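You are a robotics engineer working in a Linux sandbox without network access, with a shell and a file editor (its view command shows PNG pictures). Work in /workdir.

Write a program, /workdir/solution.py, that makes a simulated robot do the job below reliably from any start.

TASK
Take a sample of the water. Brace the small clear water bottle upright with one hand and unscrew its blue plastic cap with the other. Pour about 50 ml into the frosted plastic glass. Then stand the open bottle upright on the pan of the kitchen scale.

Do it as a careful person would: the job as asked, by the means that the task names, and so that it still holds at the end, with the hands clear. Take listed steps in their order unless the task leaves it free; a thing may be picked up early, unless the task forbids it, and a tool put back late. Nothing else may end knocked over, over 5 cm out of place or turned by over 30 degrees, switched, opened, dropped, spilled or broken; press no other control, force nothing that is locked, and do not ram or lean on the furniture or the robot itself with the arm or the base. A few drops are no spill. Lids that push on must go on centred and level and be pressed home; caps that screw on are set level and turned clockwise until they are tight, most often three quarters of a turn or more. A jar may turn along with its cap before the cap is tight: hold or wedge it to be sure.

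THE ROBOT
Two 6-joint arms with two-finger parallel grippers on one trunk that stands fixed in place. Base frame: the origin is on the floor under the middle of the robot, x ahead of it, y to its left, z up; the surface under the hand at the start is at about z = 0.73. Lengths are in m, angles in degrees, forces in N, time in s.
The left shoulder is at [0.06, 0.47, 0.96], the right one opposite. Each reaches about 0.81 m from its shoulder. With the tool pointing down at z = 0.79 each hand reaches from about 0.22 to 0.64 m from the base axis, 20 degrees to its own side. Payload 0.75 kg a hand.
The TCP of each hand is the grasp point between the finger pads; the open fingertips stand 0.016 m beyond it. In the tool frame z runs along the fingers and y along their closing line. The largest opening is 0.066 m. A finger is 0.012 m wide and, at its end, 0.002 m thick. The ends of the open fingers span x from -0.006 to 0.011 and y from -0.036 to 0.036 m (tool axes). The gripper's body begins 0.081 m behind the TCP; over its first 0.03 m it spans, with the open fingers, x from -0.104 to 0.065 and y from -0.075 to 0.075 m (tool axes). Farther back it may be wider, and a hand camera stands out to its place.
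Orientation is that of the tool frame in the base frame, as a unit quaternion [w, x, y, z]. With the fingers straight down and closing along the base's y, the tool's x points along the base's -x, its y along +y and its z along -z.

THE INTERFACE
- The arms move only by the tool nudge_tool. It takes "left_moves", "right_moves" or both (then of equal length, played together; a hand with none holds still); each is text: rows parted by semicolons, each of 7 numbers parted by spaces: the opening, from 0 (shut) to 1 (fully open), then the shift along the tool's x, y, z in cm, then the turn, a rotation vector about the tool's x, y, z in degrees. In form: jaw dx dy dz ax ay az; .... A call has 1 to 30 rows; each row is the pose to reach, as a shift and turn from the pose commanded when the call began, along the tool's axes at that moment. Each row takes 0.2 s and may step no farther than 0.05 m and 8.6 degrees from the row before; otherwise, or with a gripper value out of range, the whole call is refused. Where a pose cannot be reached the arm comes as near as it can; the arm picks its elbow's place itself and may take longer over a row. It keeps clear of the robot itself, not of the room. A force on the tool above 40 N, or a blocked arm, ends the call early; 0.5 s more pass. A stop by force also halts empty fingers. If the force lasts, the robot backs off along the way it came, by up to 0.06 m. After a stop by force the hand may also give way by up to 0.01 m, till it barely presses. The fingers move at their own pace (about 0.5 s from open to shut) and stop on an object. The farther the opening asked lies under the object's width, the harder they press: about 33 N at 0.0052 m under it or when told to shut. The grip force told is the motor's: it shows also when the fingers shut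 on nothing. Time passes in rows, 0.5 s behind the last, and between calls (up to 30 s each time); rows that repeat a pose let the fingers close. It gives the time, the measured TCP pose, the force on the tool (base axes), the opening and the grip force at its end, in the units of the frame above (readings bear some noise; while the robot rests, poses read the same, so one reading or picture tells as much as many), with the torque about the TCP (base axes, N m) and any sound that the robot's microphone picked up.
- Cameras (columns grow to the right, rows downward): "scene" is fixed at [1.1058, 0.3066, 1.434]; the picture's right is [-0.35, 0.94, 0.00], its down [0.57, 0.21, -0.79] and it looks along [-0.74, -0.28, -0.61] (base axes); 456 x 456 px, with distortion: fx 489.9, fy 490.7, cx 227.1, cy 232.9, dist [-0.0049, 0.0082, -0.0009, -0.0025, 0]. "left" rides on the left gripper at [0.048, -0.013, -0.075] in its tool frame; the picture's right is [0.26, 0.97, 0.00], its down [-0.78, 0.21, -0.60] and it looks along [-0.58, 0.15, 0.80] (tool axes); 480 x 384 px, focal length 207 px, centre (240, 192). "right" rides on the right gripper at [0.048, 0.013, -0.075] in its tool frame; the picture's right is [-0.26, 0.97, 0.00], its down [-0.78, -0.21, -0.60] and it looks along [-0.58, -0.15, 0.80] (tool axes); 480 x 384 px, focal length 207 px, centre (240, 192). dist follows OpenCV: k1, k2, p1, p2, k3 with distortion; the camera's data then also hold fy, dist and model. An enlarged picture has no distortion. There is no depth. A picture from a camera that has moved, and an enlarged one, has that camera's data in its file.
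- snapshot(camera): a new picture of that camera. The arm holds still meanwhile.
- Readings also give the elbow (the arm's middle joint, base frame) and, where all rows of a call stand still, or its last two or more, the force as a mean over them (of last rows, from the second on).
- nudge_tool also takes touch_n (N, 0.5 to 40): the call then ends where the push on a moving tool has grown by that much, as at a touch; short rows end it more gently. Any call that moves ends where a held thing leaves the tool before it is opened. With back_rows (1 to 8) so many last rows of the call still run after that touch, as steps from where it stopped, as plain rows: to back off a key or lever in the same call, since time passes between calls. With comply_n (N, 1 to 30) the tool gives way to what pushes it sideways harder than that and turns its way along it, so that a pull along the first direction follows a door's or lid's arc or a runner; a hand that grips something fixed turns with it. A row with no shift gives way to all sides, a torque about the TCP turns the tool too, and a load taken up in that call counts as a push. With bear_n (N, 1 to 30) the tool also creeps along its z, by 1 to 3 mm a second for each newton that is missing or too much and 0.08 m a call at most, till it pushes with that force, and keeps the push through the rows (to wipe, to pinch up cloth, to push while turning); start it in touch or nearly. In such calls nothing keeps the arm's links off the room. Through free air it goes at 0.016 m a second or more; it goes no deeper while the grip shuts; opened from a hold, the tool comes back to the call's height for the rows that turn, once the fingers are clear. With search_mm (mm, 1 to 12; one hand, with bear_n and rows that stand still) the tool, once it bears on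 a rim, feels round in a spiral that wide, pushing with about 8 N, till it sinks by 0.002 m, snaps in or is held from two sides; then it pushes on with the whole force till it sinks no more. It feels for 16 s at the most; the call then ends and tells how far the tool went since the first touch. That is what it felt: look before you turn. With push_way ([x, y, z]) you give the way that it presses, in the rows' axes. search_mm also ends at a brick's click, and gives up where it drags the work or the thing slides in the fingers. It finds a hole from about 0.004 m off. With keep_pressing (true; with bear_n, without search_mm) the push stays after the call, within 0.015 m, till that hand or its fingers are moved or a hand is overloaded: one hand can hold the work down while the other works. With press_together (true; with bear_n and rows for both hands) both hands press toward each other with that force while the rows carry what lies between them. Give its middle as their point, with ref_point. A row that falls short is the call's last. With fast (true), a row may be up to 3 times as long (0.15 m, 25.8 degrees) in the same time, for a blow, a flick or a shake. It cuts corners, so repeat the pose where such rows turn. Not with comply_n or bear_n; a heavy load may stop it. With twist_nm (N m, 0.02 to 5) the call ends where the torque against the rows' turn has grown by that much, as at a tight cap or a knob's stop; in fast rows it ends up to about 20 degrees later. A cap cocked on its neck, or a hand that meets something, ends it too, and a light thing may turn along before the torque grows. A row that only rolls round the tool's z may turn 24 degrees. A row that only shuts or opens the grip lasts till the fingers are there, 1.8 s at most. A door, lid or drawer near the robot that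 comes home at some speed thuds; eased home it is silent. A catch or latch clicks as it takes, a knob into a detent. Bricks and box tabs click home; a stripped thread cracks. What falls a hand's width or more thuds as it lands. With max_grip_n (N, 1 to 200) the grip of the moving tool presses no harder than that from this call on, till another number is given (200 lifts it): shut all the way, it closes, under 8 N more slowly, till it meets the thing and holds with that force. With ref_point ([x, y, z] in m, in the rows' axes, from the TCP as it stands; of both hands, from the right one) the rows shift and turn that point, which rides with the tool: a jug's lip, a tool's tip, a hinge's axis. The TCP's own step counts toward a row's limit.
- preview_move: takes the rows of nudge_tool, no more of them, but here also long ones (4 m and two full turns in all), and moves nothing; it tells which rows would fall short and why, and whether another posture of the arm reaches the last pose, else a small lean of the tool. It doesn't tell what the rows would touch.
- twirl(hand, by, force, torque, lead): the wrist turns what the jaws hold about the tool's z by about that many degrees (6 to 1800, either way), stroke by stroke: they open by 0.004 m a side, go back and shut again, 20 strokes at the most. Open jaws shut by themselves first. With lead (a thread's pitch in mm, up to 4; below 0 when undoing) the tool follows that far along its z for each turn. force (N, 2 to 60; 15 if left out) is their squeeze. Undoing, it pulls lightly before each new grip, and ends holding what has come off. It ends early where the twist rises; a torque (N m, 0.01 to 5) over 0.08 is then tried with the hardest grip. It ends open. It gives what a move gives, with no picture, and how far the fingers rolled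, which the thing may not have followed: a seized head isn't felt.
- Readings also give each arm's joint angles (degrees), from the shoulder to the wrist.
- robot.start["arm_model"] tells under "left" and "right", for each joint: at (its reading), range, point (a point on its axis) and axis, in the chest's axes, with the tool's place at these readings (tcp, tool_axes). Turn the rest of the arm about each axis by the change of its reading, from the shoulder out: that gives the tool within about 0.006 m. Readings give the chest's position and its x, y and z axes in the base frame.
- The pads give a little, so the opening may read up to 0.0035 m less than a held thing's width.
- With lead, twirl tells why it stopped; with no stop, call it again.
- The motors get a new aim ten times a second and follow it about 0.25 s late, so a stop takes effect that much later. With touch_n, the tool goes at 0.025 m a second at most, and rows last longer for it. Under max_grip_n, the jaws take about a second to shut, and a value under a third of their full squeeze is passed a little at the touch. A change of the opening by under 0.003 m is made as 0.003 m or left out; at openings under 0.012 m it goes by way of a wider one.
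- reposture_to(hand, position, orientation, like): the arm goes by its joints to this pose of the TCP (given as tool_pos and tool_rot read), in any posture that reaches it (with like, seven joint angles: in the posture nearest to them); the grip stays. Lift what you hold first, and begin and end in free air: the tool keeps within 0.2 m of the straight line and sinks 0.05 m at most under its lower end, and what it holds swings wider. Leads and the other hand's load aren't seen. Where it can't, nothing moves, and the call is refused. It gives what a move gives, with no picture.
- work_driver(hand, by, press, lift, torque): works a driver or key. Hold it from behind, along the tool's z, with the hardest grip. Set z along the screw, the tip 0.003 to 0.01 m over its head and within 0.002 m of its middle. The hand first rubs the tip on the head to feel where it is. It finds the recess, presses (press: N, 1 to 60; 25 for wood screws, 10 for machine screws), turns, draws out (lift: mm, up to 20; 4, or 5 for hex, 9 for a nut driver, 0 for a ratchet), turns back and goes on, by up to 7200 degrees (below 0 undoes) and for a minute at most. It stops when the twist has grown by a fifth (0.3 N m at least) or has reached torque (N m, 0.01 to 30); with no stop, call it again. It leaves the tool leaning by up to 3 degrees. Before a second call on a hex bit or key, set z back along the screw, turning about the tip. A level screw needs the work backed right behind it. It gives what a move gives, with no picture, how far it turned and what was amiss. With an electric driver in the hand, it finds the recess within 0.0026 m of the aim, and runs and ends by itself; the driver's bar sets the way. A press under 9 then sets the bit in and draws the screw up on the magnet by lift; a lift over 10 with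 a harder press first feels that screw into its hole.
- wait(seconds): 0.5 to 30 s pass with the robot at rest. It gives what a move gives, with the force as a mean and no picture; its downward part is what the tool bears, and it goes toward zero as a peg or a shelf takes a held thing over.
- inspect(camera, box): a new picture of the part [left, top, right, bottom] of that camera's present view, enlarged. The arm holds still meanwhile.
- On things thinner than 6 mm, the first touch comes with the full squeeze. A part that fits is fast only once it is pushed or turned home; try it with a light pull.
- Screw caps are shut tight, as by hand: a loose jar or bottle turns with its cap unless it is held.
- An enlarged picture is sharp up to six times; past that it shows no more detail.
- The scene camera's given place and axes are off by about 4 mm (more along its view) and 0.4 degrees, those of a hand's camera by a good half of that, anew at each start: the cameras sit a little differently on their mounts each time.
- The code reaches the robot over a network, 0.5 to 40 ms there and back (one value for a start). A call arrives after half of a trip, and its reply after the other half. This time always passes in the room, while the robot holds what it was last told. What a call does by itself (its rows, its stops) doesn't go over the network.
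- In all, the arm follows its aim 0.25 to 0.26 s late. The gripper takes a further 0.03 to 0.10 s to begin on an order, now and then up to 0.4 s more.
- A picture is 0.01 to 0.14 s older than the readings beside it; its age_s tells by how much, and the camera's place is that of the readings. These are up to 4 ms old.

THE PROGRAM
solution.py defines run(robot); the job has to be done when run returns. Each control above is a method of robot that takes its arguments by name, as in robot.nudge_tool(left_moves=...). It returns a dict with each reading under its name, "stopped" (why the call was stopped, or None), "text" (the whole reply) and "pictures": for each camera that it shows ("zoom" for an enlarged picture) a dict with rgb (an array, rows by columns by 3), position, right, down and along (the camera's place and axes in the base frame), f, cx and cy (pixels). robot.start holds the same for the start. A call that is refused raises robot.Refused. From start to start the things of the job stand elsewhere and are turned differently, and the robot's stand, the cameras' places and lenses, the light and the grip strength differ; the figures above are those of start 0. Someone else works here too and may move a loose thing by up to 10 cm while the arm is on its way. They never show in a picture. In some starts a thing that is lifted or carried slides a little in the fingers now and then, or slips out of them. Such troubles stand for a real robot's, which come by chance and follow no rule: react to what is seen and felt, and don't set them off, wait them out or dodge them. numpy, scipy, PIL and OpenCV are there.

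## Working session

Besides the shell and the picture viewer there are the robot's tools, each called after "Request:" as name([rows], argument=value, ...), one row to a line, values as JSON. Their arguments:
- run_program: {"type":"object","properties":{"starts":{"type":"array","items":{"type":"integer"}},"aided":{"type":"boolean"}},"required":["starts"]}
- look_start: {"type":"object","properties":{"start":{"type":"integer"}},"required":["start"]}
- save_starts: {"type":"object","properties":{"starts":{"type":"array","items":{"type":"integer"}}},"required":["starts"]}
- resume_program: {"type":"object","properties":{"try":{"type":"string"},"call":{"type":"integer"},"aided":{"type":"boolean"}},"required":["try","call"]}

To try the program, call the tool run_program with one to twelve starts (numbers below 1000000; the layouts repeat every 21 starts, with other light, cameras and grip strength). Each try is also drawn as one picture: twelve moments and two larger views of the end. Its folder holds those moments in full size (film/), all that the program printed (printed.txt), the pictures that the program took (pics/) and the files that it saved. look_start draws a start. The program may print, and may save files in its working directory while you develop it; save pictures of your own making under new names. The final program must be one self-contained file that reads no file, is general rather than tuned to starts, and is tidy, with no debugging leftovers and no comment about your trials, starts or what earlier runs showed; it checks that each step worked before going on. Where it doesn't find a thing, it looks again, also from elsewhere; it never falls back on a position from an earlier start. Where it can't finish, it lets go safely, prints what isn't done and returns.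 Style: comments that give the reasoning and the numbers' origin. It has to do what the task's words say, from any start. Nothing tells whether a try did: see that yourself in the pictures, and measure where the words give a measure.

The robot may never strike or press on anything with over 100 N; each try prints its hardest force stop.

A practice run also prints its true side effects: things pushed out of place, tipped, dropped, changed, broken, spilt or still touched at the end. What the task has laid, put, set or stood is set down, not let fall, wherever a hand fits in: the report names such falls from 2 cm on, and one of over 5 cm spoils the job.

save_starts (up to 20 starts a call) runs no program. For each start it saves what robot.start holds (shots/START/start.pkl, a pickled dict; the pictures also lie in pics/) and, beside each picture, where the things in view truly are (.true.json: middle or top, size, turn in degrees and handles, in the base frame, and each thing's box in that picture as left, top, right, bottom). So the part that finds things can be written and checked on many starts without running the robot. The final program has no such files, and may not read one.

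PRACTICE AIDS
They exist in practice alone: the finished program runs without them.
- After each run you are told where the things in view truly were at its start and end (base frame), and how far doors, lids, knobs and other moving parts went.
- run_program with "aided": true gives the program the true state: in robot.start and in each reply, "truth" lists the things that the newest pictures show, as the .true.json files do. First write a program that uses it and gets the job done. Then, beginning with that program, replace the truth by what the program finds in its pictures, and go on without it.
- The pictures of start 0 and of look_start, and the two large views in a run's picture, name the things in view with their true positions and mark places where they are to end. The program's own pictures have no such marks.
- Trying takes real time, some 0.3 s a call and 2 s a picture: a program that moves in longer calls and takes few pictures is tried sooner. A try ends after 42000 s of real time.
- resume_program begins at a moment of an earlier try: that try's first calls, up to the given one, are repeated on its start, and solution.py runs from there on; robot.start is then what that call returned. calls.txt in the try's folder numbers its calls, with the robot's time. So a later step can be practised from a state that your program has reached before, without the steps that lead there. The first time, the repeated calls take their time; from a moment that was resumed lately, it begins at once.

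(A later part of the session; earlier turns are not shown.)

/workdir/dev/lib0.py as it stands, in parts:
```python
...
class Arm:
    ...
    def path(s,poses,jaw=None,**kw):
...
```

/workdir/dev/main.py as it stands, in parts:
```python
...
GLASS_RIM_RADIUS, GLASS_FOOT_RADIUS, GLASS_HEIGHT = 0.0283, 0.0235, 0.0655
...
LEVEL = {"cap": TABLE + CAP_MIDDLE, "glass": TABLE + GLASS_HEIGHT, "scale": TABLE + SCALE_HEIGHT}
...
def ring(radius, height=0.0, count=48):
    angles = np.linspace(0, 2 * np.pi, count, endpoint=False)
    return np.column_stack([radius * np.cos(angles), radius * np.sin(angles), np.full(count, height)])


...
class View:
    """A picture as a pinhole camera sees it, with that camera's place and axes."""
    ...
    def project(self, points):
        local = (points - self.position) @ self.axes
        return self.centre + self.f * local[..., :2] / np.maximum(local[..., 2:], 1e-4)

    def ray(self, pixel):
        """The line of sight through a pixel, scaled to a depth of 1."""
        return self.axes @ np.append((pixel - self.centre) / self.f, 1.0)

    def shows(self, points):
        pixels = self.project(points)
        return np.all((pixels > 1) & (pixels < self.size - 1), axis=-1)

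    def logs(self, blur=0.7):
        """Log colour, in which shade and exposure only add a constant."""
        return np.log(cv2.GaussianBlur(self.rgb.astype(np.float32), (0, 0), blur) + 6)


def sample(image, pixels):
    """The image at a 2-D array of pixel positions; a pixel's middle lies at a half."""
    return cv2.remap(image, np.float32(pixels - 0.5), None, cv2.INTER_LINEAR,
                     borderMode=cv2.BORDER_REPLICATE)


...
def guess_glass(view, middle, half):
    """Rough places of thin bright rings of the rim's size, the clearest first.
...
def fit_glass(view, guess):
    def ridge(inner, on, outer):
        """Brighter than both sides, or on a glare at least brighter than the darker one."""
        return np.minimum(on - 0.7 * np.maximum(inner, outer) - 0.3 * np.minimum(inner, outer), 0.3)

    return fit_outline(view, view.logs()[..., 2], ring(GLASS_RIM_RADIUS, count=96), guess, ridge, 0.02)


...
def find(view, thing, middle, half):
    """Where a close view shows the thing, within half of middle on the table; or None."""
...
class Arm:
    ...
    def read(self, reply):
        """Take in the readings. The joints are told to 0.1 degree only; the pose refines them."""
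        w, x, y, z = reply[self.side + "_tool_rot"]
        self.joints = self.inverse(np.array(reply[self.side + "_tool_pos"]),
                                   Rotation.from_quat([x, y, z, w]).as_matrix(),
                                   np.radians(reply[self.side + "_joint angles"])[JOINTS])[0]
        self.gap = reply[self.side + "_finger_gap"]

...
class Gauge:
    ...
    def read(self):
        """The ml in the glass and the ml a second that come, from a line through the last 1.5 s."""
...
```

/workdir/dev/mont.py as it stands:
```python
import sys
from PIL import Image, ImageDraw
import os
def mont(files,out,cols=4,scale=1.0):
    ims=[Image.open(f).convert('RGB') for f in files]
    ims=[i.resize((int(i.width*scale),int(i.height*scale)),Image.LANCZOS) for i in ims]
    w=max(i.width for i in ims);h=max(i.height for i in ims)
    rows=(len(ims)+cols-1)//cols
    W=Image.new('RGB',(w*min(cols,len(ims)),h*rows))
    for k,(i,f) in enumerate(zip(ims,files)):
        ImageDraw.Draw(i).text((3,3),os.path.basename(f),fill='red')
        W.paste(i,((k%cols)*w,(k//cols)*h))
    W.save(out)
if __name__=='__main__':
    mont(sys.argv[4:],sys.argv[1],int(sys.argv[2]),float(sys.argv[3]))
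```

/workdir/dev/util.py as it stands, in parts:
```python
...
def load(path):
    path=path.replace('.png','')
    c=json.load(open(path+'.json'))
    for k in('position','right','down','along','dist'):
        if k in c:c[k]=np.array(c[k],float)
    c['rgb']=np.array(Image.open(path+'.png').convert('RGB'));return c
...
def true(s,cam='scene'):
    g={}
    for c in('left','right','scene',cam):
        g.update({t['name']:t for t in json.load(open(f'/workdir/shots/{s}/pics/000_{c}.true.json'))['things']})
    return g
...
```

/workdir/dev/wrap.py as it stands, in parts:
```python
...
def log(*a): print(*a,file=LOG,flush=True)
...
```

```bash
cd /workdir && grep -v "stops so far" runs/021_start26/log.txt | sed -n '/>> pour/,$p' | cut -c1-240 | head -30; grep -E "GAUGE|REST|plan_pour" runs/021_start0/log.txt | tail -28 | cut -c1-200; cat dev/t13.py; cat dev/util.py
```

```text
#132 t=182.2 >> pour
#132 t=182.2 >> lift
HELD # 133 gap 0.0522 marks 874 change [ 0.2 -0. ] [0.5 0. ] true-believed in tool [-0.8 -1.4  2.4] tilt 0 believed 0.2
#134 t=183.4   l.move at [ 450. -124.  846.] off [ -2.2   1.6 -21. ] dq [ 0.   1.8 -0.2 -0.4  0.2  0.1] sag [-0.1 -2.6 -0.6 -0.2 -0.2  0.5] gap 0.0522 F [12.3, -18.9, -16.5] q [ 56.  56.  74.   3. -30.  -0.]
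#136 t=185.2   l.settle at [ 452. -126.  865.] off [-0.9  0.3 -1.5] dq [ 0.   0.1  0.2 -0.3 -0.2  0.2] sag [-0.1 -2.9 -0.8 -0.5  0.   0.4] gap 0.0522 F [11.7, -17.3, -14.8] q [ 56.  55.  74.   3. -30.  -0.]
HELD # 137 gap 0.0522 marks 874 change [-0.2  0. ] [-1.  0.] true-believed in tool [-0.6 -1.5  2.7] tilt 1 believed 1.4
#138 t=187.1   l.move at [ 452. -127.  936.] off [-0.9  0.4 -0.4] dq [-0.  -0.2  0.2 -0.4  0.3  0.2] sag [-0.1 -2.8 -0.9 -0.1 -0.2  0.2] gap 0.052 F [-1.1, 1.8, -12.4] q [ 56.  46.  75.   3. -20.  -0.]
#138 t=187.1   l.settle at [ 452. -127.  936.] off [-0.9  0.4 -0.4] dq [-0.  -0.2  0.2 -0.4  0.3  0.2] sag [-0.1 -2.8 -0.9 -0.1 -0.2  0.2] gap 0.052 F [-1.1, 1.8, -12.4] q [ 56.  46.  75.   3. -20.  -0.]
HELD # 139 gap 0.052 marks 874 change [ 0.8 -1.7] [-2.9 -0.3] true-believed in tool [ 0.4 -1.1  3. ] tilt 1 believed 1.6
#139 t=187.3 << lift None bottle [0.45, -0.125, 0.924] -27.0 1 @ 187.1
#140 t=187.4 sight scene glass False
#142 t=187.8 sight scene glass True NEW miss 3.9 err [ 340.5 -622.3   -0.3]
#142 t=187.8 >> plan_pour
   RAISE plan_pour the hands cannot pour and watch where the glass stands
   RAISE pour the hands cannot pour and watch where the glass stands
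#142 t=188.1 >> give_up
#143 t=189.5   r.release at [ 186. -743. 1054.] off [-2.  -1.   4.4] dq [-0.3 -0.5 -0.3 -0.2  0.1 -0.2] sag [ 0.1 -0.9 -0.3  0.1  0.2 -0.1] gap 0.066 F [4.0, -9.0, 0.8] q [-66. -11. 103.   1.  86.  -0.]
#144 t=190.4   r.glide at [ 187. -741. 1050.] off [ 0.3  1.3 -0.4] dq [-0.  -0.1  0.2  0.3 -0.  -0.1] sag [ 0.1 -0.7 -0.5 -0.1  0.2 -0.1] gap 0.066 F [-0.9, -1.4, 6.8] q [-66. -11. 104.   1.  86.  -0.]
#144 t=190.4 >> put_back
HELD # 145 gap 0.052 marks 874 change [ 1.1 -1.7] [-2.5 -0.3] true-believed in tool [ 0.1 -1.7  2.4] tilt 1 believed 1.5
#145 t=190.5 >> set_down [ 0.4497 -0.1211  0.73  ] -56.711454852417425
#146 t=192.2   l.move at [ 454. -129.  876.] off [ 0.4 -2.5 13.6] dq [ 0.1 -1.  -0.2 -0.2  0.2  0.2] sag [-0.1 -2.  -0.8  0.  -0.4  0. ] gap 0.052 F [-11.3, 17.0, 3.9] q [ 56.  53.  73.   3. -26.   0.]
#152 t=197.7   l.settle at [ 454. -126.  862.] off [ 0.7  0.4 -0.3] dq [-0.   0.1 -0.   0.4 -0.3 -0.3] sag [-0.1 -2.  -0.6 -0.2 -0.5  0.2] gap 0.052 F [-5.4, 7.0, 1.4] q [ 56.  54.  73.   3. -26.  -0.]
#153 t=200.1   l.move at [ 452. -128.  837.] off [-0.7 -1.7  6.5] dq [-0.  -0.4  0.1 -1.  -0.5  0.9] sag [-0.1 -2.  -0.6 -0.2 -0.5  0.2] gap 0.052 F [-9.6, 12.3, 7.2] q [ 56.  58.  72.   2. -29.   1.]
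#154 t=201.8   l.release at [ 454. -128.  838.] off [ 1.  -1.2  7.4] dq [ 0.  -0.4 -0.1  0.1 -0.8  0. ] sag [-0.1 -2.  -0.6 -0.2 -0.5  0.2] gap 0.066 F [-7.9, 12.6, 6.7] q [ 56.  58.  72.   3. -29.   0.]
#155 t=204.9   l.move at [404. -56. 840.] off [ 0.2 -3.8  3.8] dq [-0.   0.1 -0.7 -0.8 -0.1  0.7] sag [-0.1 -2.1 -0.1  0.5 -0.4 -0.4] gap 0.066 F [9.3, -14.1, -10.5] q [ 56.  46.  99.   2. -44.   1.]
#155 t=204.9 << set_down None bottle [0.45, -0.126, 0.826] -28.0 0 @ 204.9
#155 t=204.9 << put_back None bottle [0.45, -0.126, 0.826] -28.0 0 @ 204.9
#156 t=207.2   l.move at [ 382.  -19. 1032.] off [-0.5  0.1  2.1] dq [ 0.1 -0.1  0.2  0.1 -0.5  0.2] sag [-0.1 -2.  -0.2  0.4  0.  -0.4] gap 0.066 F [-1.2, -0.3, -10.8] q [ 56.  15. 108.   3. -22.   0.]
#156 t=207.2 << give_up None bottle [0.45, -0.126, 0.826] -28.0 0 @ 207.2
GAUGE #187 t=211.64 tilt 78.1 V 0.0 run 0 fit 0.0 flow 0.0
GAUGE #189 t=212.55 tilt 80.2 V 0.0 run 0 fit 0.0 flow 0.0
GAUGE #192 t=213.35 tilt 82.1 V 0.0 run 0 fit 0.0 flow 0.0
GAUGE #194 t=214.14 tilt 83.8 V 0.0 run 0 fit 0.0 flow 0.0
GAUGE #197 t=214.94 tilt 86.5 V 0.0 run 1 fit 0.0 flow 7.0
GAUGE #198 t=215.09 tilt 86.5 V 16.4 run 1 fit 16.4 flow 7.0
GAUGE #199 t=215.23 tilt 86.5 V 0.8 run 1 fit 6.9 flow 5.9
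GAUGE #200 t=215.38 tilt 86.5 V 22.0 run 1 fit 13.9 flow 12.7
GAUGE #201 t=215.54 tilt 86.5 V 18.0 run 1 fit 16.9 flow 13.8
GAUGE #202 t=215.69 tilt 86.5 V 19.5 run 1 fit 19.5 flow 14.3
GAUGE #203 t=215.84 tilt 86.5 V 17.2 run 1 fit 22.5 flow 17.9
GAUGE #204 t=215.99 tilt 86.5 V 25.4 run 1 fit 25.7 flow 18.6
GAUGE #205 t=216.14 tilt 86.5 V 29.7 run 1 fit 29.3 flow 19.6
GAUGE #206 t=216.29 tilt 86.5 V 27.1 run 1 fit 30.7 flow 18.0
GAUGE #207 t=216.43 tilt 86.5 V 28.0 run 1 fit 31.8 flow 16.6
GAUGE #208 t=216.57 tilt 86.5 V 27.1 run 1 fit 31.0 flow 12.6
GAUGE #209 t=216.72 tilt 86.5 V 29.7 run 1 fit 33.0 flow 13.6
GAUGE #210 t=216.87 tilt 86.5 V 31.4 run 1 fit 31.8 flow 8.6
GAUGE #211 t=217.02 tilt 86.5 V 28.8 run 1 fit 32.5 flow 8.7
GAUGE #212 t=217.16 tilt 86.5 V 35.6 run 1 fit 34.3 flow 9.0
GAUGE #213 t=217.31 tilt 86.5 V 35.6 run 1 fit 35.5 flow 8.7
GAUGE #214 t=217.45 tilt 86.5 V 37.3 run 1 fit 36.0 flow 7.1
GAUGE #215 t=217.59 tilt 86.5 V 37.3 run 1 fit 37.2 flow 7.3
GAUGE #216 t=217.73 tilt 86.5 V 39.8 run 1 fit 39.6 flow 9.2
GAUGE #217 t=217.87 tilt 86.5 V 41.6 run 1 fit 41.4 flow 9.9
GAUGE #218 t=218.02 tilt 86.5 V 40.7 run 1 fit 42.5 flow 9.9
GAUGE #219 t=218.16 tilt 86.5 V 44.3 run 1 fit 44.1 flow 10.0
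REST 48.8 [48.8 48.8 48.8] after [44.1 10. ] lag 0.47 tilt 86.5
import sys; sys.path.insert(0,'dev')
from util import *; from main import *; from t8 import tr
np.set_printoptions(suppress=True,precision=3,linewidth=200)
class R: pass
def job(s):
    r=R(); r.start=start(s); j=Job(r)
    for k,p in tr(true(s)).items(): j.bench.calibration.new_spot(k,p)
    ax=tool_axes(0,GRIP_PITCH); j.hold=R(); j.hold.foot=np.array([-.005,0,-GRIP_HEIGHT])@ax; j.hold.axis=UP@ax
    return j
if __name__=='__main__':
  for s in range(21):
    j=job(s); t=time.time()
    try: plan,q=j.plan_pour()
    except Unfinished as e: print(s,e); continue
    g=j.where('glass'); p,ax=j.right.pose(q); eye=p+ax@j.right.eye; mid=np.append(g[:2],TABLE+.03)
    poses=[j.pouring(plan,t) for t in(60,70,80,90)]; lips=[(a+b@(j.hold.foot+.192*j.hold.axis))[2]-.012-g[2] for a,b in poses]
    ql=np.degrees(j.left.solve([j.standing(*j.beside_glass(plan))]+poses,j.left.posture(g,-50)))
    print(s,g[:2],'az %.0f sw %.0f fw %.0f floor %.3f'%(plan[1],plan[1]-j.left.bearing(g),plan[0]-plan[1]+90,plan[2]),'fall',np.round(np.array(lips)*1000),'L',ql[-1].round(),'view %.0f'%(azimuth_of(g-eye)-plan[0]-180),np.degrees(q).round(),'los %.3f'%min(np.linalg.norm(np.cross(a+HAND@b.T-mid,unit(mid-eye)),axis=1).min() for a,b in poses),'%.1fs'%(time.time()-t))
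import json,pickle,numpy as np,cv2
from PIL import Image
def load(path):
    path=path.replace('.png','')
    c=json.load(open(path+'.json'))
    for k in('position','right','down','along','dist'):
        if k in c:c[k]=np.array(c[k],float)
    c['rgb']=np.array(Image.open(path+'.png').convert('RGB'));return c
def start(s): return pickle.load(open(f'/workdir/shots/{s}/start.pkl','rb'))
def true(s,cam='scene'):
    g={}
    for c in('left','right','scene',cam):
        g.update({t['name']:t for t in json.load(open(f'/workdir/shots/{s}/pics/000_{c}.true.json'))['things']})
    return g
def save(a,p): Image.fromarray(np.clip(a,0,255).astype(np.uint8)).save(p)
def grid(ims,cols,p,scale=1):
    ims=[np.dstack([i]*3) if i.ndim==2 else i for i in ims]
    h=max(i.shape[0] for i in ims);w=max(i.shape[1] for i in ims)
    G=np.zeros((h*((len(ims)+cols-1)//cols),w*cols,3),np.uint8)
    for k,i in enumerate(ims): G[k//cols*h:k//cols*h+i.shape[0],k%cols*w:k%cols*w+i.shape[1]]=np.clip(i,0,255)
    if scale!=1: G=cv2.resize(G,None,fx=scale,fy=scale,interpolation=cv2.INTER_AREA if scale<1 else cv2.INTER_CUBIC)
    save(G,p)
```

```bash
cd /workdir && ls runs/021_start26/pics | tail -12; grep -n "glass" runs/021_start26/log.txt | cut -c1-140; python3 dev/mont.py /tmp/m1.png 4 0.8 $(ls runs/021_start26/pics/*.png | tail -5 | head -4) runs/021_start1/pics/{225,228,230,233,235,239,241,245}_zoom.png; cat src/b_see.py
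```

```text
159_left.json
159_left.png
162_left.json
162_left.png
163_zoom.json
163_zoom.png
164_scene.json
164_scene.png
165_zoom.json
165_zoom.png
168_left.json
168_left.png
3:#3 t=0.4 sight scene glass True NEW miss 0.2 err [ 1.9  7.4 -0. ]
16:#17 t=15.6 sight scene glass True  miss 0.2 err [-1.   9.9 -0.1]
17:#18 t=15.7 sight left glass True  miss 0.4 err [-2.   6.5  0.1]
21:#23 t=19.8 sight scene glass True  miss 0.5 err [-0.6  4.7  0.1]
22:#24 t=19.9 sight left glass True  miss 0.3 err [-0.6  4.2  0.3]
24:#27 t=25.1 sight scene glass True  miss 0.5 err [-0.3  4.7  0.3]
25:#28 t=25.2 sight left glass True  miss 0.4 err [-1.1  3.8  0.2]
29:#33 t=31.8 sight scene glass True  miss 0.5 err [-0.6  4.2  0.2]
30:#34 t=31.9 sight left glass True  miss 0.3 err [-0.5  3.7  0.2]
37:#41 t=44.8 sight scene glass True  miss 0.5 err [0.1 4.4 0.2]
38:#42 t=44.9 sight right glass True  miss 0.3 err [0.3 3.2 0.2]
42:#47 t=47.8 sight scene glass False
43:#48 t=47.9 sight right glass True  miss 0.4 err [-0.8  1.9  0.1]
47:#53 t=51.7 sight scene glass True  miss 0.5 err [-0.9  1.3  0. ]
48:#54 t=51.8 sight right glass True  miss 0.4 err [-0.8  1.5 -0. ]
83:#84 t=101.0 >> locate glass (<<run_path>.Arm object at 0x7fa7f73f4f50>,)
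84:#85 t=101.1 sight scene glass True  miss 0.5 err [-0.7  1.4 -0. ]
90:#89 t=108.3 sight scene glass True  miss 0.5 err [-0.7  1.6 -0. ]
143:#140 t=187.4 sight scene glass False
144:#142 t=187.8 sight scene glass True NEW miss 3.9 err [ 340.5 -622.3   -0.3]
146:   RAISE plan_pour the hands cannot pour and watch where the glass stands
147:   RAISE pour the hands cannot pour and watch where the glass stands
# ---------------------------------------------------------------------------------- seeing

class View:
    """A picture as a pinhole camera sees it, with that camera's place and axes."""

    def __init__(self, picture, camera=None):
        self.camera, self.joints, self.age = camera, None, picture.get("age_s", 0.0)
        self.rgb, self.f = np.asarray(picture["rgb"]), picture["f"]
        self.centre = np.array([picture["cx"], picture["cy"]])
        if picture.get("dist") is not None:
            cx, cy = self.centre
            lens = np.array([[self.f, 0, cx], [0, picture["fy"], cy], [0, 0, 1]])
            ideal = np.array([[self.f, 0, cx], [0, self.f, cy], [0, 0, 1]])
            self.rgb = cv2.undistort(self.rgb, lens, np.array(picture["dist"]), None, ideal)
        self.size = np.array(self.rgb.shape[1::-1])
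        # As the robot reports them; Calibration.correct puts the true ones beside them.
        self.read_position = self.position = np.array(picture["position"], float)
        self.read_axes = self.axes = np.column_stack([picture[k] for k in ("right", "down", "along")])

    def depth(self, points):
        return (points - self.position) @ self.axes[:, 2]

    def project(self, points):
        local = (points - self.position) @ self.axes
        return self.centre + self.f * local[..., :2] / np.maximum(local[..., 2:], 1e-4)

    def ray(self, pixel):
        """The line of sight through a pixel, scaled to a depth of 1."""
        return self.axes @ np.append((pixel - self.centre) / self.f, 1.0)

    def shows(self, points):
        pixels = self.project(points)
        return np.all((pixels > 1) & (pixels < self.size - 1), axis=-1)

    def logs(self, blur=0.7):
        """Log colour, in which shade and exposure only add a constant."""
        return np.log(cv2.GaussianBlur(self.rgb.astype(np.float32), (0, 0), blur) + 6)


def sample(image, pixels):
    """The image at a 2-D array of pixel positions; a pixel's middle lies at a half."""
    return cv2.remap(image, np.float32(pixels - 0.5), None, cv2.INTER_LINEAR,
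                     borderMode=cv2.BORDER_REPLICATE)


def peaks(score, count, apart):
    """Indices of the highest separate maxima of a map."""
    highest = cv2.dilate(score, np.ones((apart, apart), np.uint8))
    found = np.argwhere((score >= highest) & (score > 0))
    return found[np.argsort(-score[tuple(found.T)])[:count]]


def cylinder_outline(sight, radius, height):
    """The outline of an upright cylinder that is seen along sight, as offsets from its middle.

    The underside is left out, because the bottle hides it.
    """
    spread = np.degrees(np.arccos(min(1.0, radius / max(np.hypot(*sight[:2]), 1e-6))))  # of the visible wall
    back = 360 - spread if -sight[2] > height / 2 else -spread  # round the far rim if the top shows
    near, top = np.linspace(-spread, spread, 40), np.linspace(spread, back, 80)
    angles = np.radians(azimuth_of(-sight) + np.append(near, top))
    return np.column_stack([radius * np.cos(angles), radius * np.sin(angles),
                            np.repeat([-height / 2, height / 2], [len(near), len(top)])])


def fit_outline(view, image, outline, point, response, floor):
    """Shift a known closed outline in space till it lies on the picture's edges.

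    response turns colour profiles across the outline into edge strengths. The outline's apparent
    size gives its distance. Returns its place and the share of it that was found.
    """
    closed = np.vstack([outline, outline[:1]])
    run = np.append(0, np.cumsum(np.linalg.norm(np.diff(view.project(point + closed), axis=0), axis=1)))
    outline = np.column_stack([np.interp(np.linspace(0, run[-1], 48, endpoint=False), run, c) for c in closed.T])
    for reach in (0.35, 0.2, 0.12):  # in half widths of the outline, as the fit closes in
        pixels = view.project(point + outline)
        radius = np.ptp(pixels, axis=0).max() / 2
        if not 3 < radius < view.size.max():
            return point, 0.0
        normals = unit(np.roll(pixels, 1, axis=0) - np.roll(pixels, -1, axis=0)) @ [[0, 1], [-1, 0]]
        normals *= np.sign(np.sum(normals * (pixels - pixels.mean(axis=0))))  # outward
        step = max(0.35, radius / 80)
        count = int(max(reach * radius, 2.0) / step)
        width = int(round(max(0.07 * radius, 1.4) / step))  # of a blurred edge, in steps
        offsets = np.arange(-count - width, count + width + 1) * step
        profiles = sample(image, pixels[:, None] + normals[:, None] * offsets[:, None])
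        strength = response(profiles[:, :-2 * width], profiles[:, width:-width], profiles[:, 2 * width:])
        strength = cv2.GaussianBlur(strength, (0, 1), width / 2)
        found = (strength.max(axis=1) > floor) & view.shows(point + outline)
        if found.sum() < 12:
            return point, 0.0
        edges = np.sum(pixels * normals, axis=1) + offsets[width + strength.argmax(axis=1)]
        slack = max(0.5, 0.025 * radius)

        def misses(place):
            return (np.sum(view.project(place + outline) * normals, axis=1) - edges)[found]

        point = least_squares(misses, point, x_scale=1e-3, loss="cauchy", f_scale=slack, max_nfev=15).x
    return point, np.sum(np.abs(misses(point)) < 1.5 * slack) / len(outline)


def cap_colour(view):
    """How much each pixel is of the cap's sky blue, from 0 to 0.7.

    In log colour the cap has 0.55 to 1.1 more blue than red, and green lies about two thirds of
    the way up to blue. The label is paler; other blue things have far less green. Where bright
    light clips the blue, the green stands in for it.
    """
    red, green, blue = np.moveaxis(view.logs(), 2, 0)
    depth = np.maximum(blue - red, (green - red) / 0.64 * (blue > np.log(230)))
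    return np.clip(depth - 2.5 * np.abs(green - red - 0.64 * depth), 0, 0.7) * (blue > np.log(70))


def guess_cap(view, middle, half):
    """Rough places of cap-sized patches of the cap's colour, the bluest first."""
    colour = cap_colour(view)
    for floor in (0.5, 0.35, 0.24):
        mask = cv2.morphologyEx(np.uint8(colour > floor), cv2.MORPH_OPEN, np.ones((3, 3), np.uint8))
        _, _, stats, centres = cv2.connectedComponentsWithStats(mask)
        for index in 1 + np.argsort(-stats[1:, cv2.CC_STAT_AREA])[:12]:
            area, ray = stats[index, cv2.CC_STAT_AREA], view.ray(centres[index] + 0.5)
            # The cap shows about 7 cm2, which tells a patch's distance roughly. From high above,
            # or from below, where the bottle hides half of it, its level tells that better.
            sight = ray * view.f * np.sqrt(7e-4 / area)
            drop = LEVEL["cap"] - view.position[2]
            if area > 20 and abs(sight[2] - drop) < 0.03 + 0.5 * abs(drop):
                yield view.position + (sight if -0.3 < drop < 0.08 else sight * drop / sight[2])


def fit_cap(view, guess):
    def edge(inner, _, outer):
        """A change of colour, weighted by how much it leads out of the cap's blue."""
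        change = np.minimum(np.linalg.norm(inner[..., :3] - outer[..., :3], axis=-1), 1.2)
        return change * np.minimum(inner[..., 3] / 0.25, 1) * (1 - np.minimum(outer[..., 3] / 0.35, 0.75))

    image = np.dstack([view.logs(), np.float32(cap_colour(view))])
    return fit_outline(view, image, cylinder_outline(guess - view.position, CAP_RADIUS, CAP_HEIGHT), guess, edge, 0.04)


def fit_label(view, guess):
    def edge(inner, _, outer):
        return np.minimum(np.linalg.norm(inner - outer, axis=-1), 0.8)

    outline = cylinder_outline(guess - view.position, LABEL_RADIUS, LABEL_HEIGHT)
    return fit_outline(view, view.logs(), outline, guess, edge, 0.08)


def guess_glass(view, middle, half):
    """Rough places of thin bright rings of the rim's size, the clearest first.

    The rim is the one part of the frosted glass that shows in any light, and best in blue, where
    the yellow wood behind it is darkest.
    """
    cell = 0.0015
    grid = level_grid(middle, half + 0.04, LEVEL["glass"], cell)
    pixels_per_m = view.f / max(view.depth(grid[len(grid) // 2, grid.shape[1] // 2]), 0.15)
    width = 2 * int(max(1.0, 0.003 * pixels_per_m)) + 1  # about 6 mm, three times the rim's
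    ridges = cv2.morphologyEx(view.logs(max(0.6, 0.0004 * pixels_per_m))[..., 2],
                              cv2.MORPH_TOPHAT, np.ones((width, width), np.uint8))
    plan = sample(np.minimum(ridges, 0.12), view.project(grid)) * view.shows(grid)
    x, y = np.mgrid[-28:29, -28:29] * cell
    score = np.zeros(plan.shape, np.float32)
    for radius in GLASS_RIM_RADIUS * np.array([0.92, 1.0, 1.08]):  # a hand's height may be off
        off = np.hypot(x, y) - radius
        on, beside = np.exp(-(off / 0.0016) ** 2), np.exp(-((np.abs(off) - 0.006) / 0.002) ** 2)
        score = np.maximum(score, cv2.filter2D(plan, -1, on / on.sum() - beside / beside.sum()))
    return [grid[tuple(index)] for index in peaks(score, 6, 15)]


def fit_glass(view, guess):
    def ridge(inner, on, outer):
        """Brighter than both sides, or on a glare at least brighter than the darker one."""
        return np.minimum(on - 0.7 * np.maximum(inner, outer) - 0.3 * np.minimum(inner, outer), 0.3)

    return fit_outline(view, view.logs()[..., 2], ring(GLASS_RIM_RADIUS, count=96), guess, ridge, 0.02)


def table_colours(view, grid):
    """For points of a level plane: log colour, warmth (wood 1, grey 0) and whether they show."""
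    logs = sample(view.logs(), view.project(grid))
    warmth = logs[..., 0] - logs[..., 2]
    seen = view.shows(grid) & (logs[..., 1] > np.log(50))  # darker than that is the robot
    wood = seen & (warmth > 0.3)
    return logs, warmth / (np.median(warmth[wood]) if wood.any() else 0.7), seen


def match_scale(view, middle, half=0.04):
    """The pan's middle and a score: a grey oblong amid wood, with display and button at one end.

    The steel mirrors the room and looks anything from slate to white, so only its lack of colour
    counts. The display has 0.06 more log green than the steel, unless glare washes it out; the
    button is black in any light.
    """
    cell = 0.004
    grid = level_grid(middle, half + 0.14, LEVEL["scale"], cell)
    logs, warmth, seen = table_colours(view, grid)
    grey = np.float32(np.clip(3.5 * (0.45 - warmth), -1, 1) * seen)
    green = np.float32(np.clip(logs @ [-0.5, 1, -0.5], -0.06, 0.12) * (grey > 0.5))
    dark = cv2.morphologyEx(logs[..., 1], cv2.MORPH_BLACKHAT, np.ones((7, 7), np.uint8))
    dark = np.float32(np.minimum(dark, 0.5) * view.shows(grid))
    x, y = np.mgrid[-40:41, -40:41] * cell

    def contrast(image, on, off):
        return cv2.filter2D(image, -1, on / on.sum() - off / off.sum())

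    best = (middle, 0.0)
    for yaw in range(0, 360, 6):
        way = heading(yaw)  # from the display toward the pan
        along, across = x * way[0] + y * way[1], x * way[1] - y * way[0]
        outside = np.maximum(np.abs(along) - SCALE_LENGTH / 2, np.abs(across) - SCALE_WIDTH / 2)
        # Display (60 x 24 mm) and button (18 mm, 55 mm to its side) lie 87 mm from the middle.
        display = (np.abs(along + 0.087) < 0.012) & (np.abs(across) < 0.03)
        button = np.hypot(along + 0.087, across - 0.055) < 0.009
        steel = (outside < -0.005) & (along > -0.065) & (along < -0.03)
        outline = contrast(grey, (outside < 0) & (outside > -0.025), (outside > 0.004) & (outside < 0.025))
        marks = contrast(green, display, steel) / 0.07 + contrast(dark, button, steel) / 0.7
        score = outline / 2 * np.clip(0.3 + marks, 0, 1)
        index = np.unravel_index(np.argmax(score), score.shape)
        if score[index] > best[1]:
            best = (grid[index] + PAN_SHIFT * way, score[index])
    return best


def guess_scale(view, middle, half):
    pan, score = match_scale(view, middle, half)
    return [pan] if score > 0.2 else []


GUESS = {"cap": guess_cap, "glass": guess_glass, "scale": guess_scale}
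FIT = {"cap": fit_cap, "glass": fit_glass, "scale": match_scale}


def find(view, thing, middle, half):
    """Where a close view shows the thing, within half of middle on the table; or None."""
    best, best_score = None, 0.5  # at least half of the outline has to show
    for guess in GUESS[thing](view, middle, half):
        point, score = FIT[thing](view, guess)
        # A look-alike of another size comes out at the wrong height. Allowed are 25 mm for a hand
        # that is not yet calibrated and 6% for the apparent size.
        slack = 0.06 * np.abs(point - view.position)
        if score > best_score and np.all(np.abs(point - np.append(middle[:2], LEVEL[thing]))
                                         < slack + [half, half, 0.025]):
            best, best_score = point, score
    return best
```

View /tmp/m1.png

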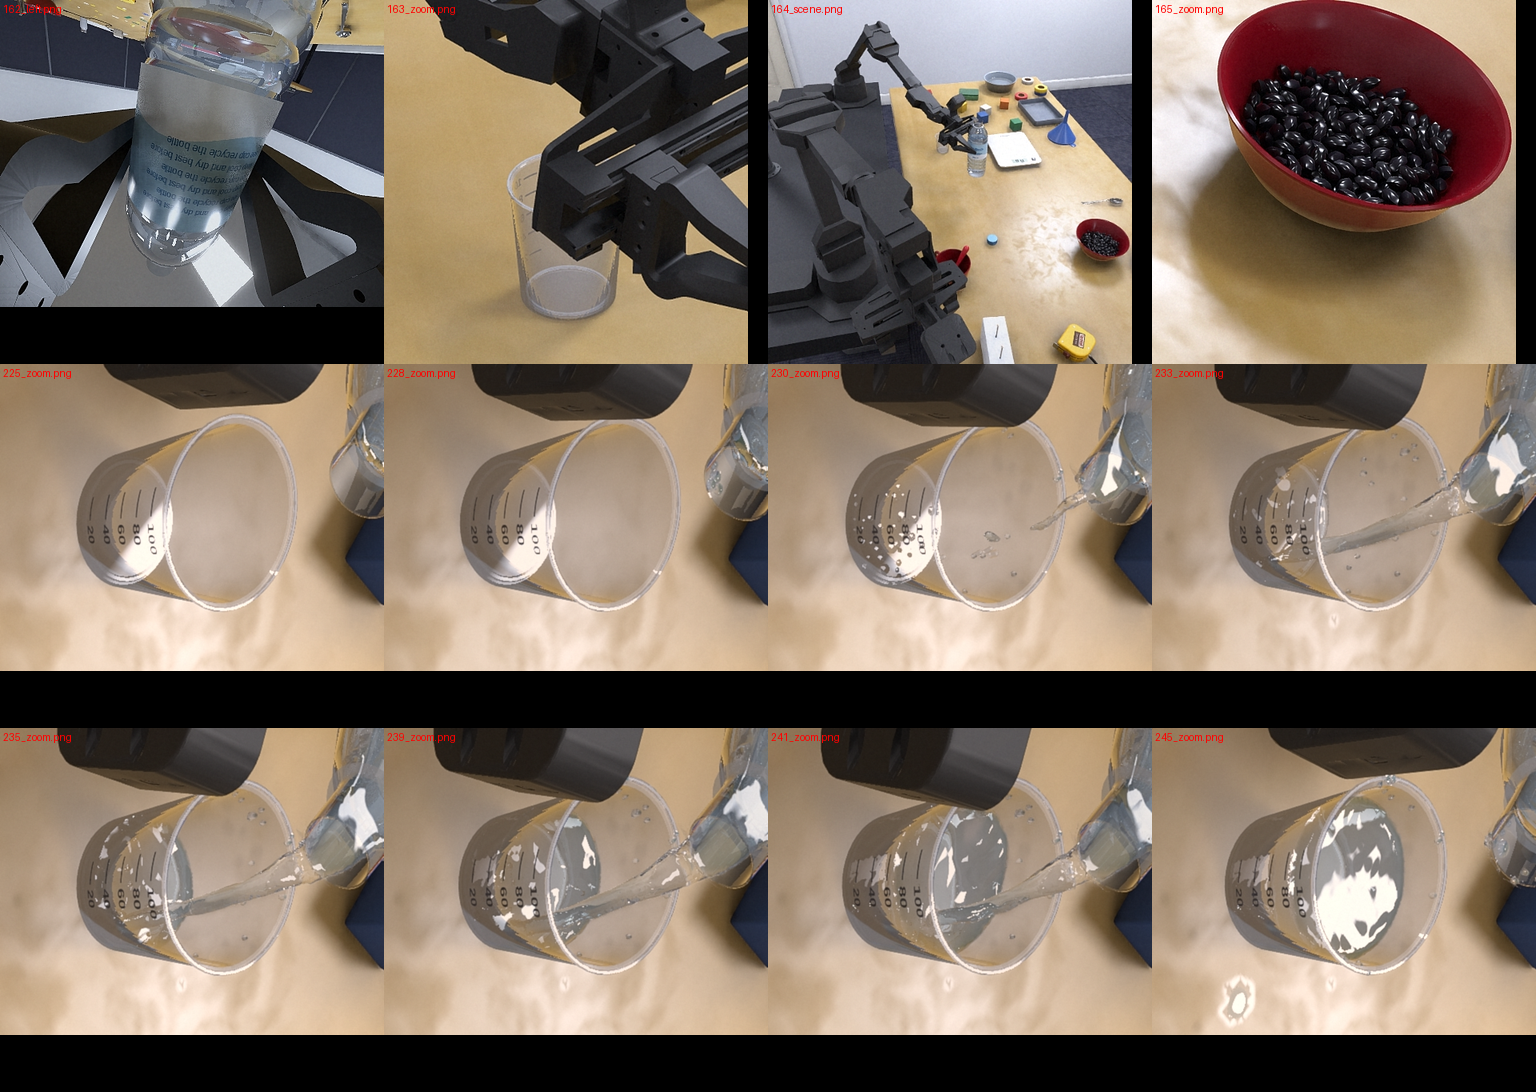

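```bash
cd /workdir && cat dev/ed.py && cat src/d_cal.py | sed -n 1,145p && cat > /tmp/g1.py <<'E'
import sys,glob; sys.path.insert(0,'dev')
from util import *; from main import *
np.set_printoptions(suppress=True,precision=2,linewidth=200)
def stats(v,p):
    L=v.logs()
    inner=sample(L,v.project(p+np.array([ring(r*GLASS_RIM_RADIUS) for r in(0.5,0.65,0.8)])))
    return np.exp(np.percentile(inner[...,2],[25,50])).round(), np.exp(np.percentile(inner[...,1],[25,50])).round()
v=View(load('runs/021_start26/pics/165_zoom.png'))
mid=v.position+v.axes[:,2]*(LEVEL['glass']-v.position[2])/v.axes[2,2]
for g in guess_glass(v,mid,0.05):
    p,s=fit_glass(v,g); print('bowl',p.round(3),round(s,2),stats(v,p))
import re
for d in sorted(glob.glob('runs/0[12]*_start*')):
    try: L=open(d+'/log.txt').read()
    except: continue
    out=[]
    zs=sorted(glob.glob(d+'/pics/*_zoom.png'))[:14]
    s=int(d.split('start')[1]); 
    try: g=np.array(true(s)['frosted plastic glass']['centre']); g[2]=LEVEL['glass']
    except: continue
    for z in zs:
        v=View(load(z))
        if not v.shows(g) or np.abs(v.project(g)-v.size/2).max()>v.size[0]/4: continue
        p=find(v,'glass',g,0.06)
        if p is not None: out.append((round(fit_glass(v,p)[1],2),int(stats(v,p)[1][1])))
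    print(d,out)
E
python3 /tmp/g1.py
```

```text
class F:
    def __init__(s,n): s.p='/workdir/src/'+n+'.py' if '/' not in n else n; s.s=open(s.p).read()
    def rep(s,a,b,n=1):
        assert s.s.count(a)==n,(a,s.s.count(a)); s.s=s.s.replace(a,b); open(s.p,'w').write(s.s); return s
    def cut(s,a,b,new):
        i=s.s.index(a); j=s.s.index(b,i+1) if b else len(s.s); s.s=s.s[:i]+new+s.s[j:]; open(s.p,'w').write(s.s); return s
# ---------------------------------------------------------------------------------- calibration

# A hand lies up to 3 cm and 7 degrees from where it is read. That comes down to a few constants,
# whose usual sizes are: six joint zeros, the tilt (2) and shift (3) of the arm's foot, and the
# shift (3) and turn (3) of its camera on the mount. The scene camera has only a shift and a turn.
ARM_SPREAD = np.array([*np.radians([1.3, 0.5, 0.8, 3.0, 1.8, 1.5, 0.3, 0.3]), 0.005, 0.005, 0.0015,
                       *[0.0023] * 3, *np.radians([0.25] * 3)])
SCENE_SPREAD = np.array([*[0.005] * 3, *np.radians([0.4] * 3)])
FINGERTIP = np.array([0.007, 0.0337, 0.016])  # the corner of an open finger that the camera sees


def sighting_weights(sight, across, along):
    """The matrix that turns a sighting's miss into standard deviations."""
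    lengthwise = np.outer(unit(sight), unit(sight))
    return (np.eye(3) - lengthwise) / across + lengthwise / along


class Calibration:
    """Finds the errors of arms and cameras, and the things' places, from all sightings together.

    The unknowns are one vector: both arms' errors, the scene camera's, and a place for each
    spot at which a thing has stood.
    """

    def __init__(self, arms):
        self.arms = arms
        self.spread = np.concatenate([ARM_SPREAD, ARM_SPREAD, SCENE_SPREAD])
        self.prior, self.state = np.zeros(len(self.spread)), np.zeros(len(self.spread))
        self.covariance = np.diag(self.spread ** 2)
        size = len(ARM_SPREAD)
        self.part = {"left": slice(0, size), "right": slice(size, 2 * size), "scene": slice(2 * size, len(self.spread))}
        self.spots, self.sightings = {}, []

    def where(self, thing):
        return self.state[self.spots[thing]].copy()

    def camera(self, name, joints, read_position):
        """The turn that corrects a camera's axes, its true place, and how that depends on the errors.

        The last is a function that gives, for a point fixed to the camera, its shift by each error.
        """
        error, eye3 = self.state[self.part[name]], np.eye(3)
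        if name == "scene":
            eye = read_position + error[:3]
            return rotation(error[3:]), eye, lambda point: np.vstack([eye3, np.cross(eye3, point - eye)]).T
        arm = self.arms[name]
        read_place, read_axes = arm.chain(joints)[:2]
        place, axes, spins, pivots = arm.chain(joints, error)
        eye = place + axes @ ((read_position - read_place) @ read_axes + error[11:14])
        return axes @ rotation(error[14:]) @ read_axes.T, eye, lambda point: np.vstack([
            np.cross(spins, point - pivots), np.cross(eye3[:2], point - arm.shoulder), eye3,
            axes.T, np.cross(axes.T, point - eye)]).T

    def correct(self, view):
        turn, view.position, _ = self.camera(view.camera, view.joints, view.read_position)
        view.axes = turn @ view.read_axes
        return view

    def weigh(self, sighting):
        """A sighting's miss in standard deviations, and its derivative by the unknowns."""
        name, joints, read_position, sight, spot, noise = sighting
        turn, eye, sensitivity = self.camera(name, joints, read_position)
        seen, jacobian = eye + turn @ sight, np.zeros((3, len(self.state)))
        jacobian[:, self.part[name]] = sensitivity(seen)
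        if isinstance(spot, slice):
            target, jacobian[:, spot] = self.state[spot], -np.eye(3)
        else:  # a point of the hand itself, which tells of the camera's mount alone
            place, axes = self.arms[name].pose(joints)
            target, jacobian[:, self.part[name].start:self.part[name].stop - 6] = place + axes @ spot, 0.0
        weights = sighting_weights(turn @ sight, *noise)
        return weights @ (seen - target), weights @ jacobian

    def sighting(self, view, point, spot):
        """Bearings are good to about 0.2 degree, and distances, from apparent size, to 1.5%."""
        sight = view.read_axes @ ((point - view.position) @ view.axes)
        distance = np.linalg.norm(sight)
        across = np.hypot(0.0003, (0.001 if view.camera == "scene" else 0.0035) * distance)
        return view.camera, view.joints, view.read_position, sight, spot, (across, np.hypot(0.002, 0.015 * distance))

    def new_spot(self, thing, point):
        """From here on the thing stands elsewhere; only its level is known, to 1.5 mm."""
        self.spots[thing] = slice(len(self.state), len(self.state) + 3)
        point = np.append(point[:2], LEVEL[thing])
        self.prior, self.state = np.append(self.prior, point), np.append(self.state, point)
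        self.spread = np.append(self.spread, [0.1, 0.1, 0.0015])
        self.solve()

    def add(self, view, thing, point):
        """Take in a sighting. One that misses by five standard deviations means the thing has moved."""
        moved = thing not in self.spots
        if not moved:
            miss, jacobian = self.weigh(self.sighting(view, point, self.spots[thing]))
            moved = miss @ np.linalg.solve(np.eye(3) + jacobian @ self.covariance @ jacobian.T, miss) > 25
        if moved:
            self.new_spot(thing, point)
        self.sightings.append(self.sighting(view, point, self.spots[thing]))
        self.solve()
        return moved

    def add_fingertips(self, view):
        """Sight the open fingers' corners: the bottle leaves them only 2 mm on either side."""
        place, axes = self.arms[view.camera].pose(view.joints)
        _, patches = cv2.connectedComponents(cv2.morphologyEx(
            np.uint8(view.rgb.max(axis=2) < 85), cv2.MORPH_OPEN, np.ones((2, 2), np.uint8)))
        for side in ([1, 1, 1], [1, -1, 1]):
            corner, beyond, inside = (view.project(place + axes @ ((FINGERTIP + off) * side)) for off in (
                np.zeros(3), [0.001, -0.0005, 0.001], [-0.003, 0.005, -0.012]))
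            finger = patches[int(inside[1]), int(inside[0])]
            pixels = np.argwhere(patches == finger)[:, ::-1] + 0.5
            pixels = pixels[np.abs(pixels - corner).max(axis=1) < 25]
            if finger and len(pixels):
                tip = pixels[np.argmax(pixels @ (beyond - corner))]
                if np.linalg.norm(tip - corner) < 14:  # three times what the mount is usually off
                    seen = view.position + view.ray(tip) * view.depth(place + axes @ (FINGERTIP * side))
                    self.sightings.append((*self.sighting(view, seen, FINGERTIP * side)[:5], (0.0005, 0.02)))
        self.solve()

    def solve(self):
        """Gauss-Newton; after the first round, sightings that do not fit lose their weight."""
        for round_number in range(3):
            normal, pull = np.diag(self.spread ** -2.0), (self.prior - self.state) / self.spread ** 2
            for sighting in self.sightings:
                miss, jacobian = self.weigh(sighting)
                new = round_number == 0 and sighting is self.sightings[-1]
                weight = 1.0 if new else 1 / (1 + miss @ miss / 12)
                normal += weight * jacobian.T @ jacobian
                pull -= weight * jacobian.T @ miss
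            self.covariance = np.linalg.inv(normal)
            self.state = self.state + self.covariance @ pull
            for name, arm in self.arms.items():
                arm.error = self.state[self.part[name]]

    def worth(self, arm, joints, things):
        """How much sightings of these things from this posture would tell, in nats."""
        place, axes = arm.chain(joints)[:2]
        turn, eye, _ = self.camera(arm.side, joints, place + axes @ arm.eye)
        rows = [np.zeros((0, len(self.state)))]
        for thing in things:
            sight = turn.T @ (self.where(thing) - eye)
            noise = np.linalg.norm(sight) * np.array([0.0035, 0.015])
            rows.append(self.weigh((arm.side, joints, place + axes @ arm.eye, sight, self.spots[thing], noise))[1])
        jacobian = np.vstack(rows)
        return np.linalg.slogdet(np.eye(len(jacobian)) + jacobian @ self.covariance @ jacobian.T)[1] / 2


runs/013_start0 []
runs/013_start8 []
runs/015_start0 [(np.float64(1.0), 182), (np.float64(1.0), 162), (np.float64(0.98), 145), (np.float64(1.0), 161), (np.float64(1.0), 148), (np.float64(1.0), 161), (np.float64(0.79), 193)]
runs/015_start8 [(np.float64(0.92), 150), (np.float64(0.92), 137), (np.float64(0.83), 104), (np.float64(0.92), 137), (np.float64(0.79), 117), (np.float64(0.92), 137)]
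runs/016_start0 [(np.float64(1.0), 182), (np.float64(1.0), 162), (np.float64(0.98), 145), (np.float64(1.0), 161), (np.float64(1.0), 147), (np.float64(1.0), 161), (np.float64(0.75), 194)]
runs/016_start8 [(np.float64(0.92), 150), (np.float64(0.94), 136), (np.float64(0.85), 103), (np.float64(0.92), 137), (np.float64(0.75), 117), (np.float64(0.92), 137)]
runs/017_start0 [(np.float64(1.0), 182), (np.float64(1.0), 162), (np.float64(0.98), 145), (np.float64(1.0), 161), (np.float64(1.0), 147), (np.float64(1.0), 161), (np.float64(0.77), 194)]
runs/017_start1 [(np.float64(1.0), 161), (np.float64(1.0), 150), (np.float64(0.9), 182), (np.float64(1.0), 155), (np.float64(0.96), 138), (np.float64(1.0), 148)]
runs/017_start7 [(np.float64(1.0), 134), (np.float64(1.0), 134), (np.float64(1.0), 118), (np.float64(1.0), 134), (np.float64(0.98), 127), (np.float64(1.0), 132)]
runs/017_start8 [(np.float64(0.92), 150), (np.float64(0.94), 137), (np.float64(0.85), 103), (np.float64(0.92), 137), (np.float64(0.77), 117), (np.float64(0.92), 137)]
runs/020_start1 [(np.float64(1.0), 161), (np.float64(1.0), 150), (np.float64(0.94), 182), (np.float64(1.0), 156), (np.float64(0.96), 138), (np.float64(1.0), 148)]
runs/020_start12 [(np.float64(0.67), 122), (np.float64(0.62), 122), (np.float64(0.65), 122), (np.float64(0.65), 122), (np.float64(0.98), 126), (np.float64(0.62), 122), (np.float64(0.65), 122), (np.float64(1.0), 140), (np.float64(0.62), 123), (np.float64(0.65), 123)]
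runs/020_start26 [(np.float64(1.0), 162), (np.float64(1.0), 163), (np.float64(1.0), 131), (np.float64(1.0), 160), (np.float64(0.83), 151), (np.float64(1.0), 160)]
runs/020_start7 [(np.float64(1.0), 134), (np.float64(1.0), 134), (np.float64(1.0), 118), (np.float64(1.0), 134), (np.float64(0.98), 127), (np.float64(1.0), 132)]
runs/021_start0 [(np.float64(1.0), 182), (np.float64(1.0), 162), (np.float64(0.96), 145), (np.float64(1.0), 161), (np.float64(1.0), 147), (np.float64(1.0), 161), (np.float64(0.79), 194)]
runs/021_start1 [(np.float64(1.0), 161), (np.float64(1.0), 150), (np.float64(0.94), 183), (np.float64(1.0), 157), (np.float64(0.98), 137), (np.float64(1.0), 148)]
runs/021_start26 [(np.float64(1.0), 162), (np.float64(1.0), 163), (np.float64(0.98), 131), (np.float64(1.0), 160), (np.float64(0.83), 152), (np.float64(1.0), 160)]
runs/021_start7 [(np.float64(1.0), 134), (np.float64(1.0), 134), (np.float64(1.0), 118), (np.float64(1.0), 134), (np.float64(0.96), 127), (np.float64(1.0), 132)]
```

```bash
cd /workdir && cat > /tmp/g2.py <<'E'
import sys,glob; sys.path.insert(0,'dev')
from util import *; from main import *
np.set_printoptions(suppress=True,precision=2,linewidth=200)
v=View(load('runs/021_start26/pics/165_zoom.png'))
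r=v.ray(v.size/2); mid=v.position+r*(LEVEL['glass']-v.position[2])/r[2]
for g in guess_glass(v,mid,0.05):
    p,s=fit_glass(v,g); L=v.logs()
    inner=sample(L,v.project(p+np.array([ring(r*GLASS_RIM_RADIUS) for r in(0.5,0.65,0.8)])))
    print('bowl',p.round(3),round(s,2),np.exp(np.percentile(inner[...,1],[25,50,75])).round())
E
python3 /tmp/g2.py; ls dev; cat dev/t8.py | head -30
```

```text
bowl [ 0.62 -0.55  0.91] 0.42 [20. 35. 50.]
bowl [ 0.77 -0.43  0.74] 0.5 [11. 22. 37.]
bowl [ 0.7  -0.45  0.81] 0.33 [12. 26. 43.]
bowl [ 0.72 -0.48  0.87] 0.25 [15. 29. 39.]
bowl [ 0.73 -0.49  0.83] 0.31 [11. 13. 29.]
bowl [ 0.67 -0.48  0.91] 0.17 [26. 33. 37.]
__pycache__
build.sh
cal.txt
ed.py
lib0.py
lib1.py
m0.png
m12.png
main.py
mont.py
pour0.py
state.pkl
summ.py
t1.py
t10.py
t11.py
t12.py
t13.py
t14.py
t15.py
t16.py
t17.py
t18.py
t19.py
t2.py
t20.py
t21.py
t22.py
t23.py
t3.py
t4.py
t5.py
t6.py
t7.py
t8.py
t9.py
util.py
v.png
v2.png
wrap.py
import sys,time,glob; sys.path.insert(0,'/workdir/dev')
from util import *; import main as M
np.set_printoptions(suppress=True,precision=1,linewidth=200)
def tr(g): return {'cap':np.array(g['still water bottle']['centre'])+[0,0,.092],'glass':np.array(g['frosted plastic glass']['centre'])+[0,0,.0325],'scale':np.array(g['kitchen scale pan']['top'])}
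def err(v,p,T):
    s=p-v.position; return (p-s*(p[2]-T[2])/s[2]-T)[:2]*1000
def rank(v,T,th):
    c=list(M.GUESS[th](v,M.REACH_MIDDLE,M.REACH_HALF)); r=[i for i,p in enumerate(c) if np.linalg.norm(err(v,p,T))<28]
    return f"{r[0] if r else 'MISS'}/{len(c)}"+(f"({M.match_scale(v,T)[1]:.2f})" if th=='scale' else '')
def test(v,T,th):
    p=M.find(v,th,T,.07)
    if p is None: return th+' MISS '+str([round(M.FIT[th](v,g)[1],2) for g in M.GUESS[th](v,T,.07)])
    return f'{th} {M.FIT[th](v,p)[1]:.2f} e={err(v,p,T)} r={100*(np.linalg.norm(p-v.position)/np.linalg.norm(T-v.position)-1):.1f}%'
if __name__=='__main__':
  o=[]
  for s in range(40):
    T=tr(true(s)); v=M.View(start(s)['pictures']['scene'],'scene')
    o.append(f'{s}: '+' '.join(rank(v,T[th],th) for th in T))
  print(' | '.join(o))
  for s in (0,5,7,9,15,19):
    g,out=pickle.load(open(f'runs/012_start{s}/data.pkl','rb')); T=tr(g)
    print(s,' | '.join(cam[0]+':'+test(M.View(c,cam),T[n],n) for n,cam,c,t in out if n!='all'))
```

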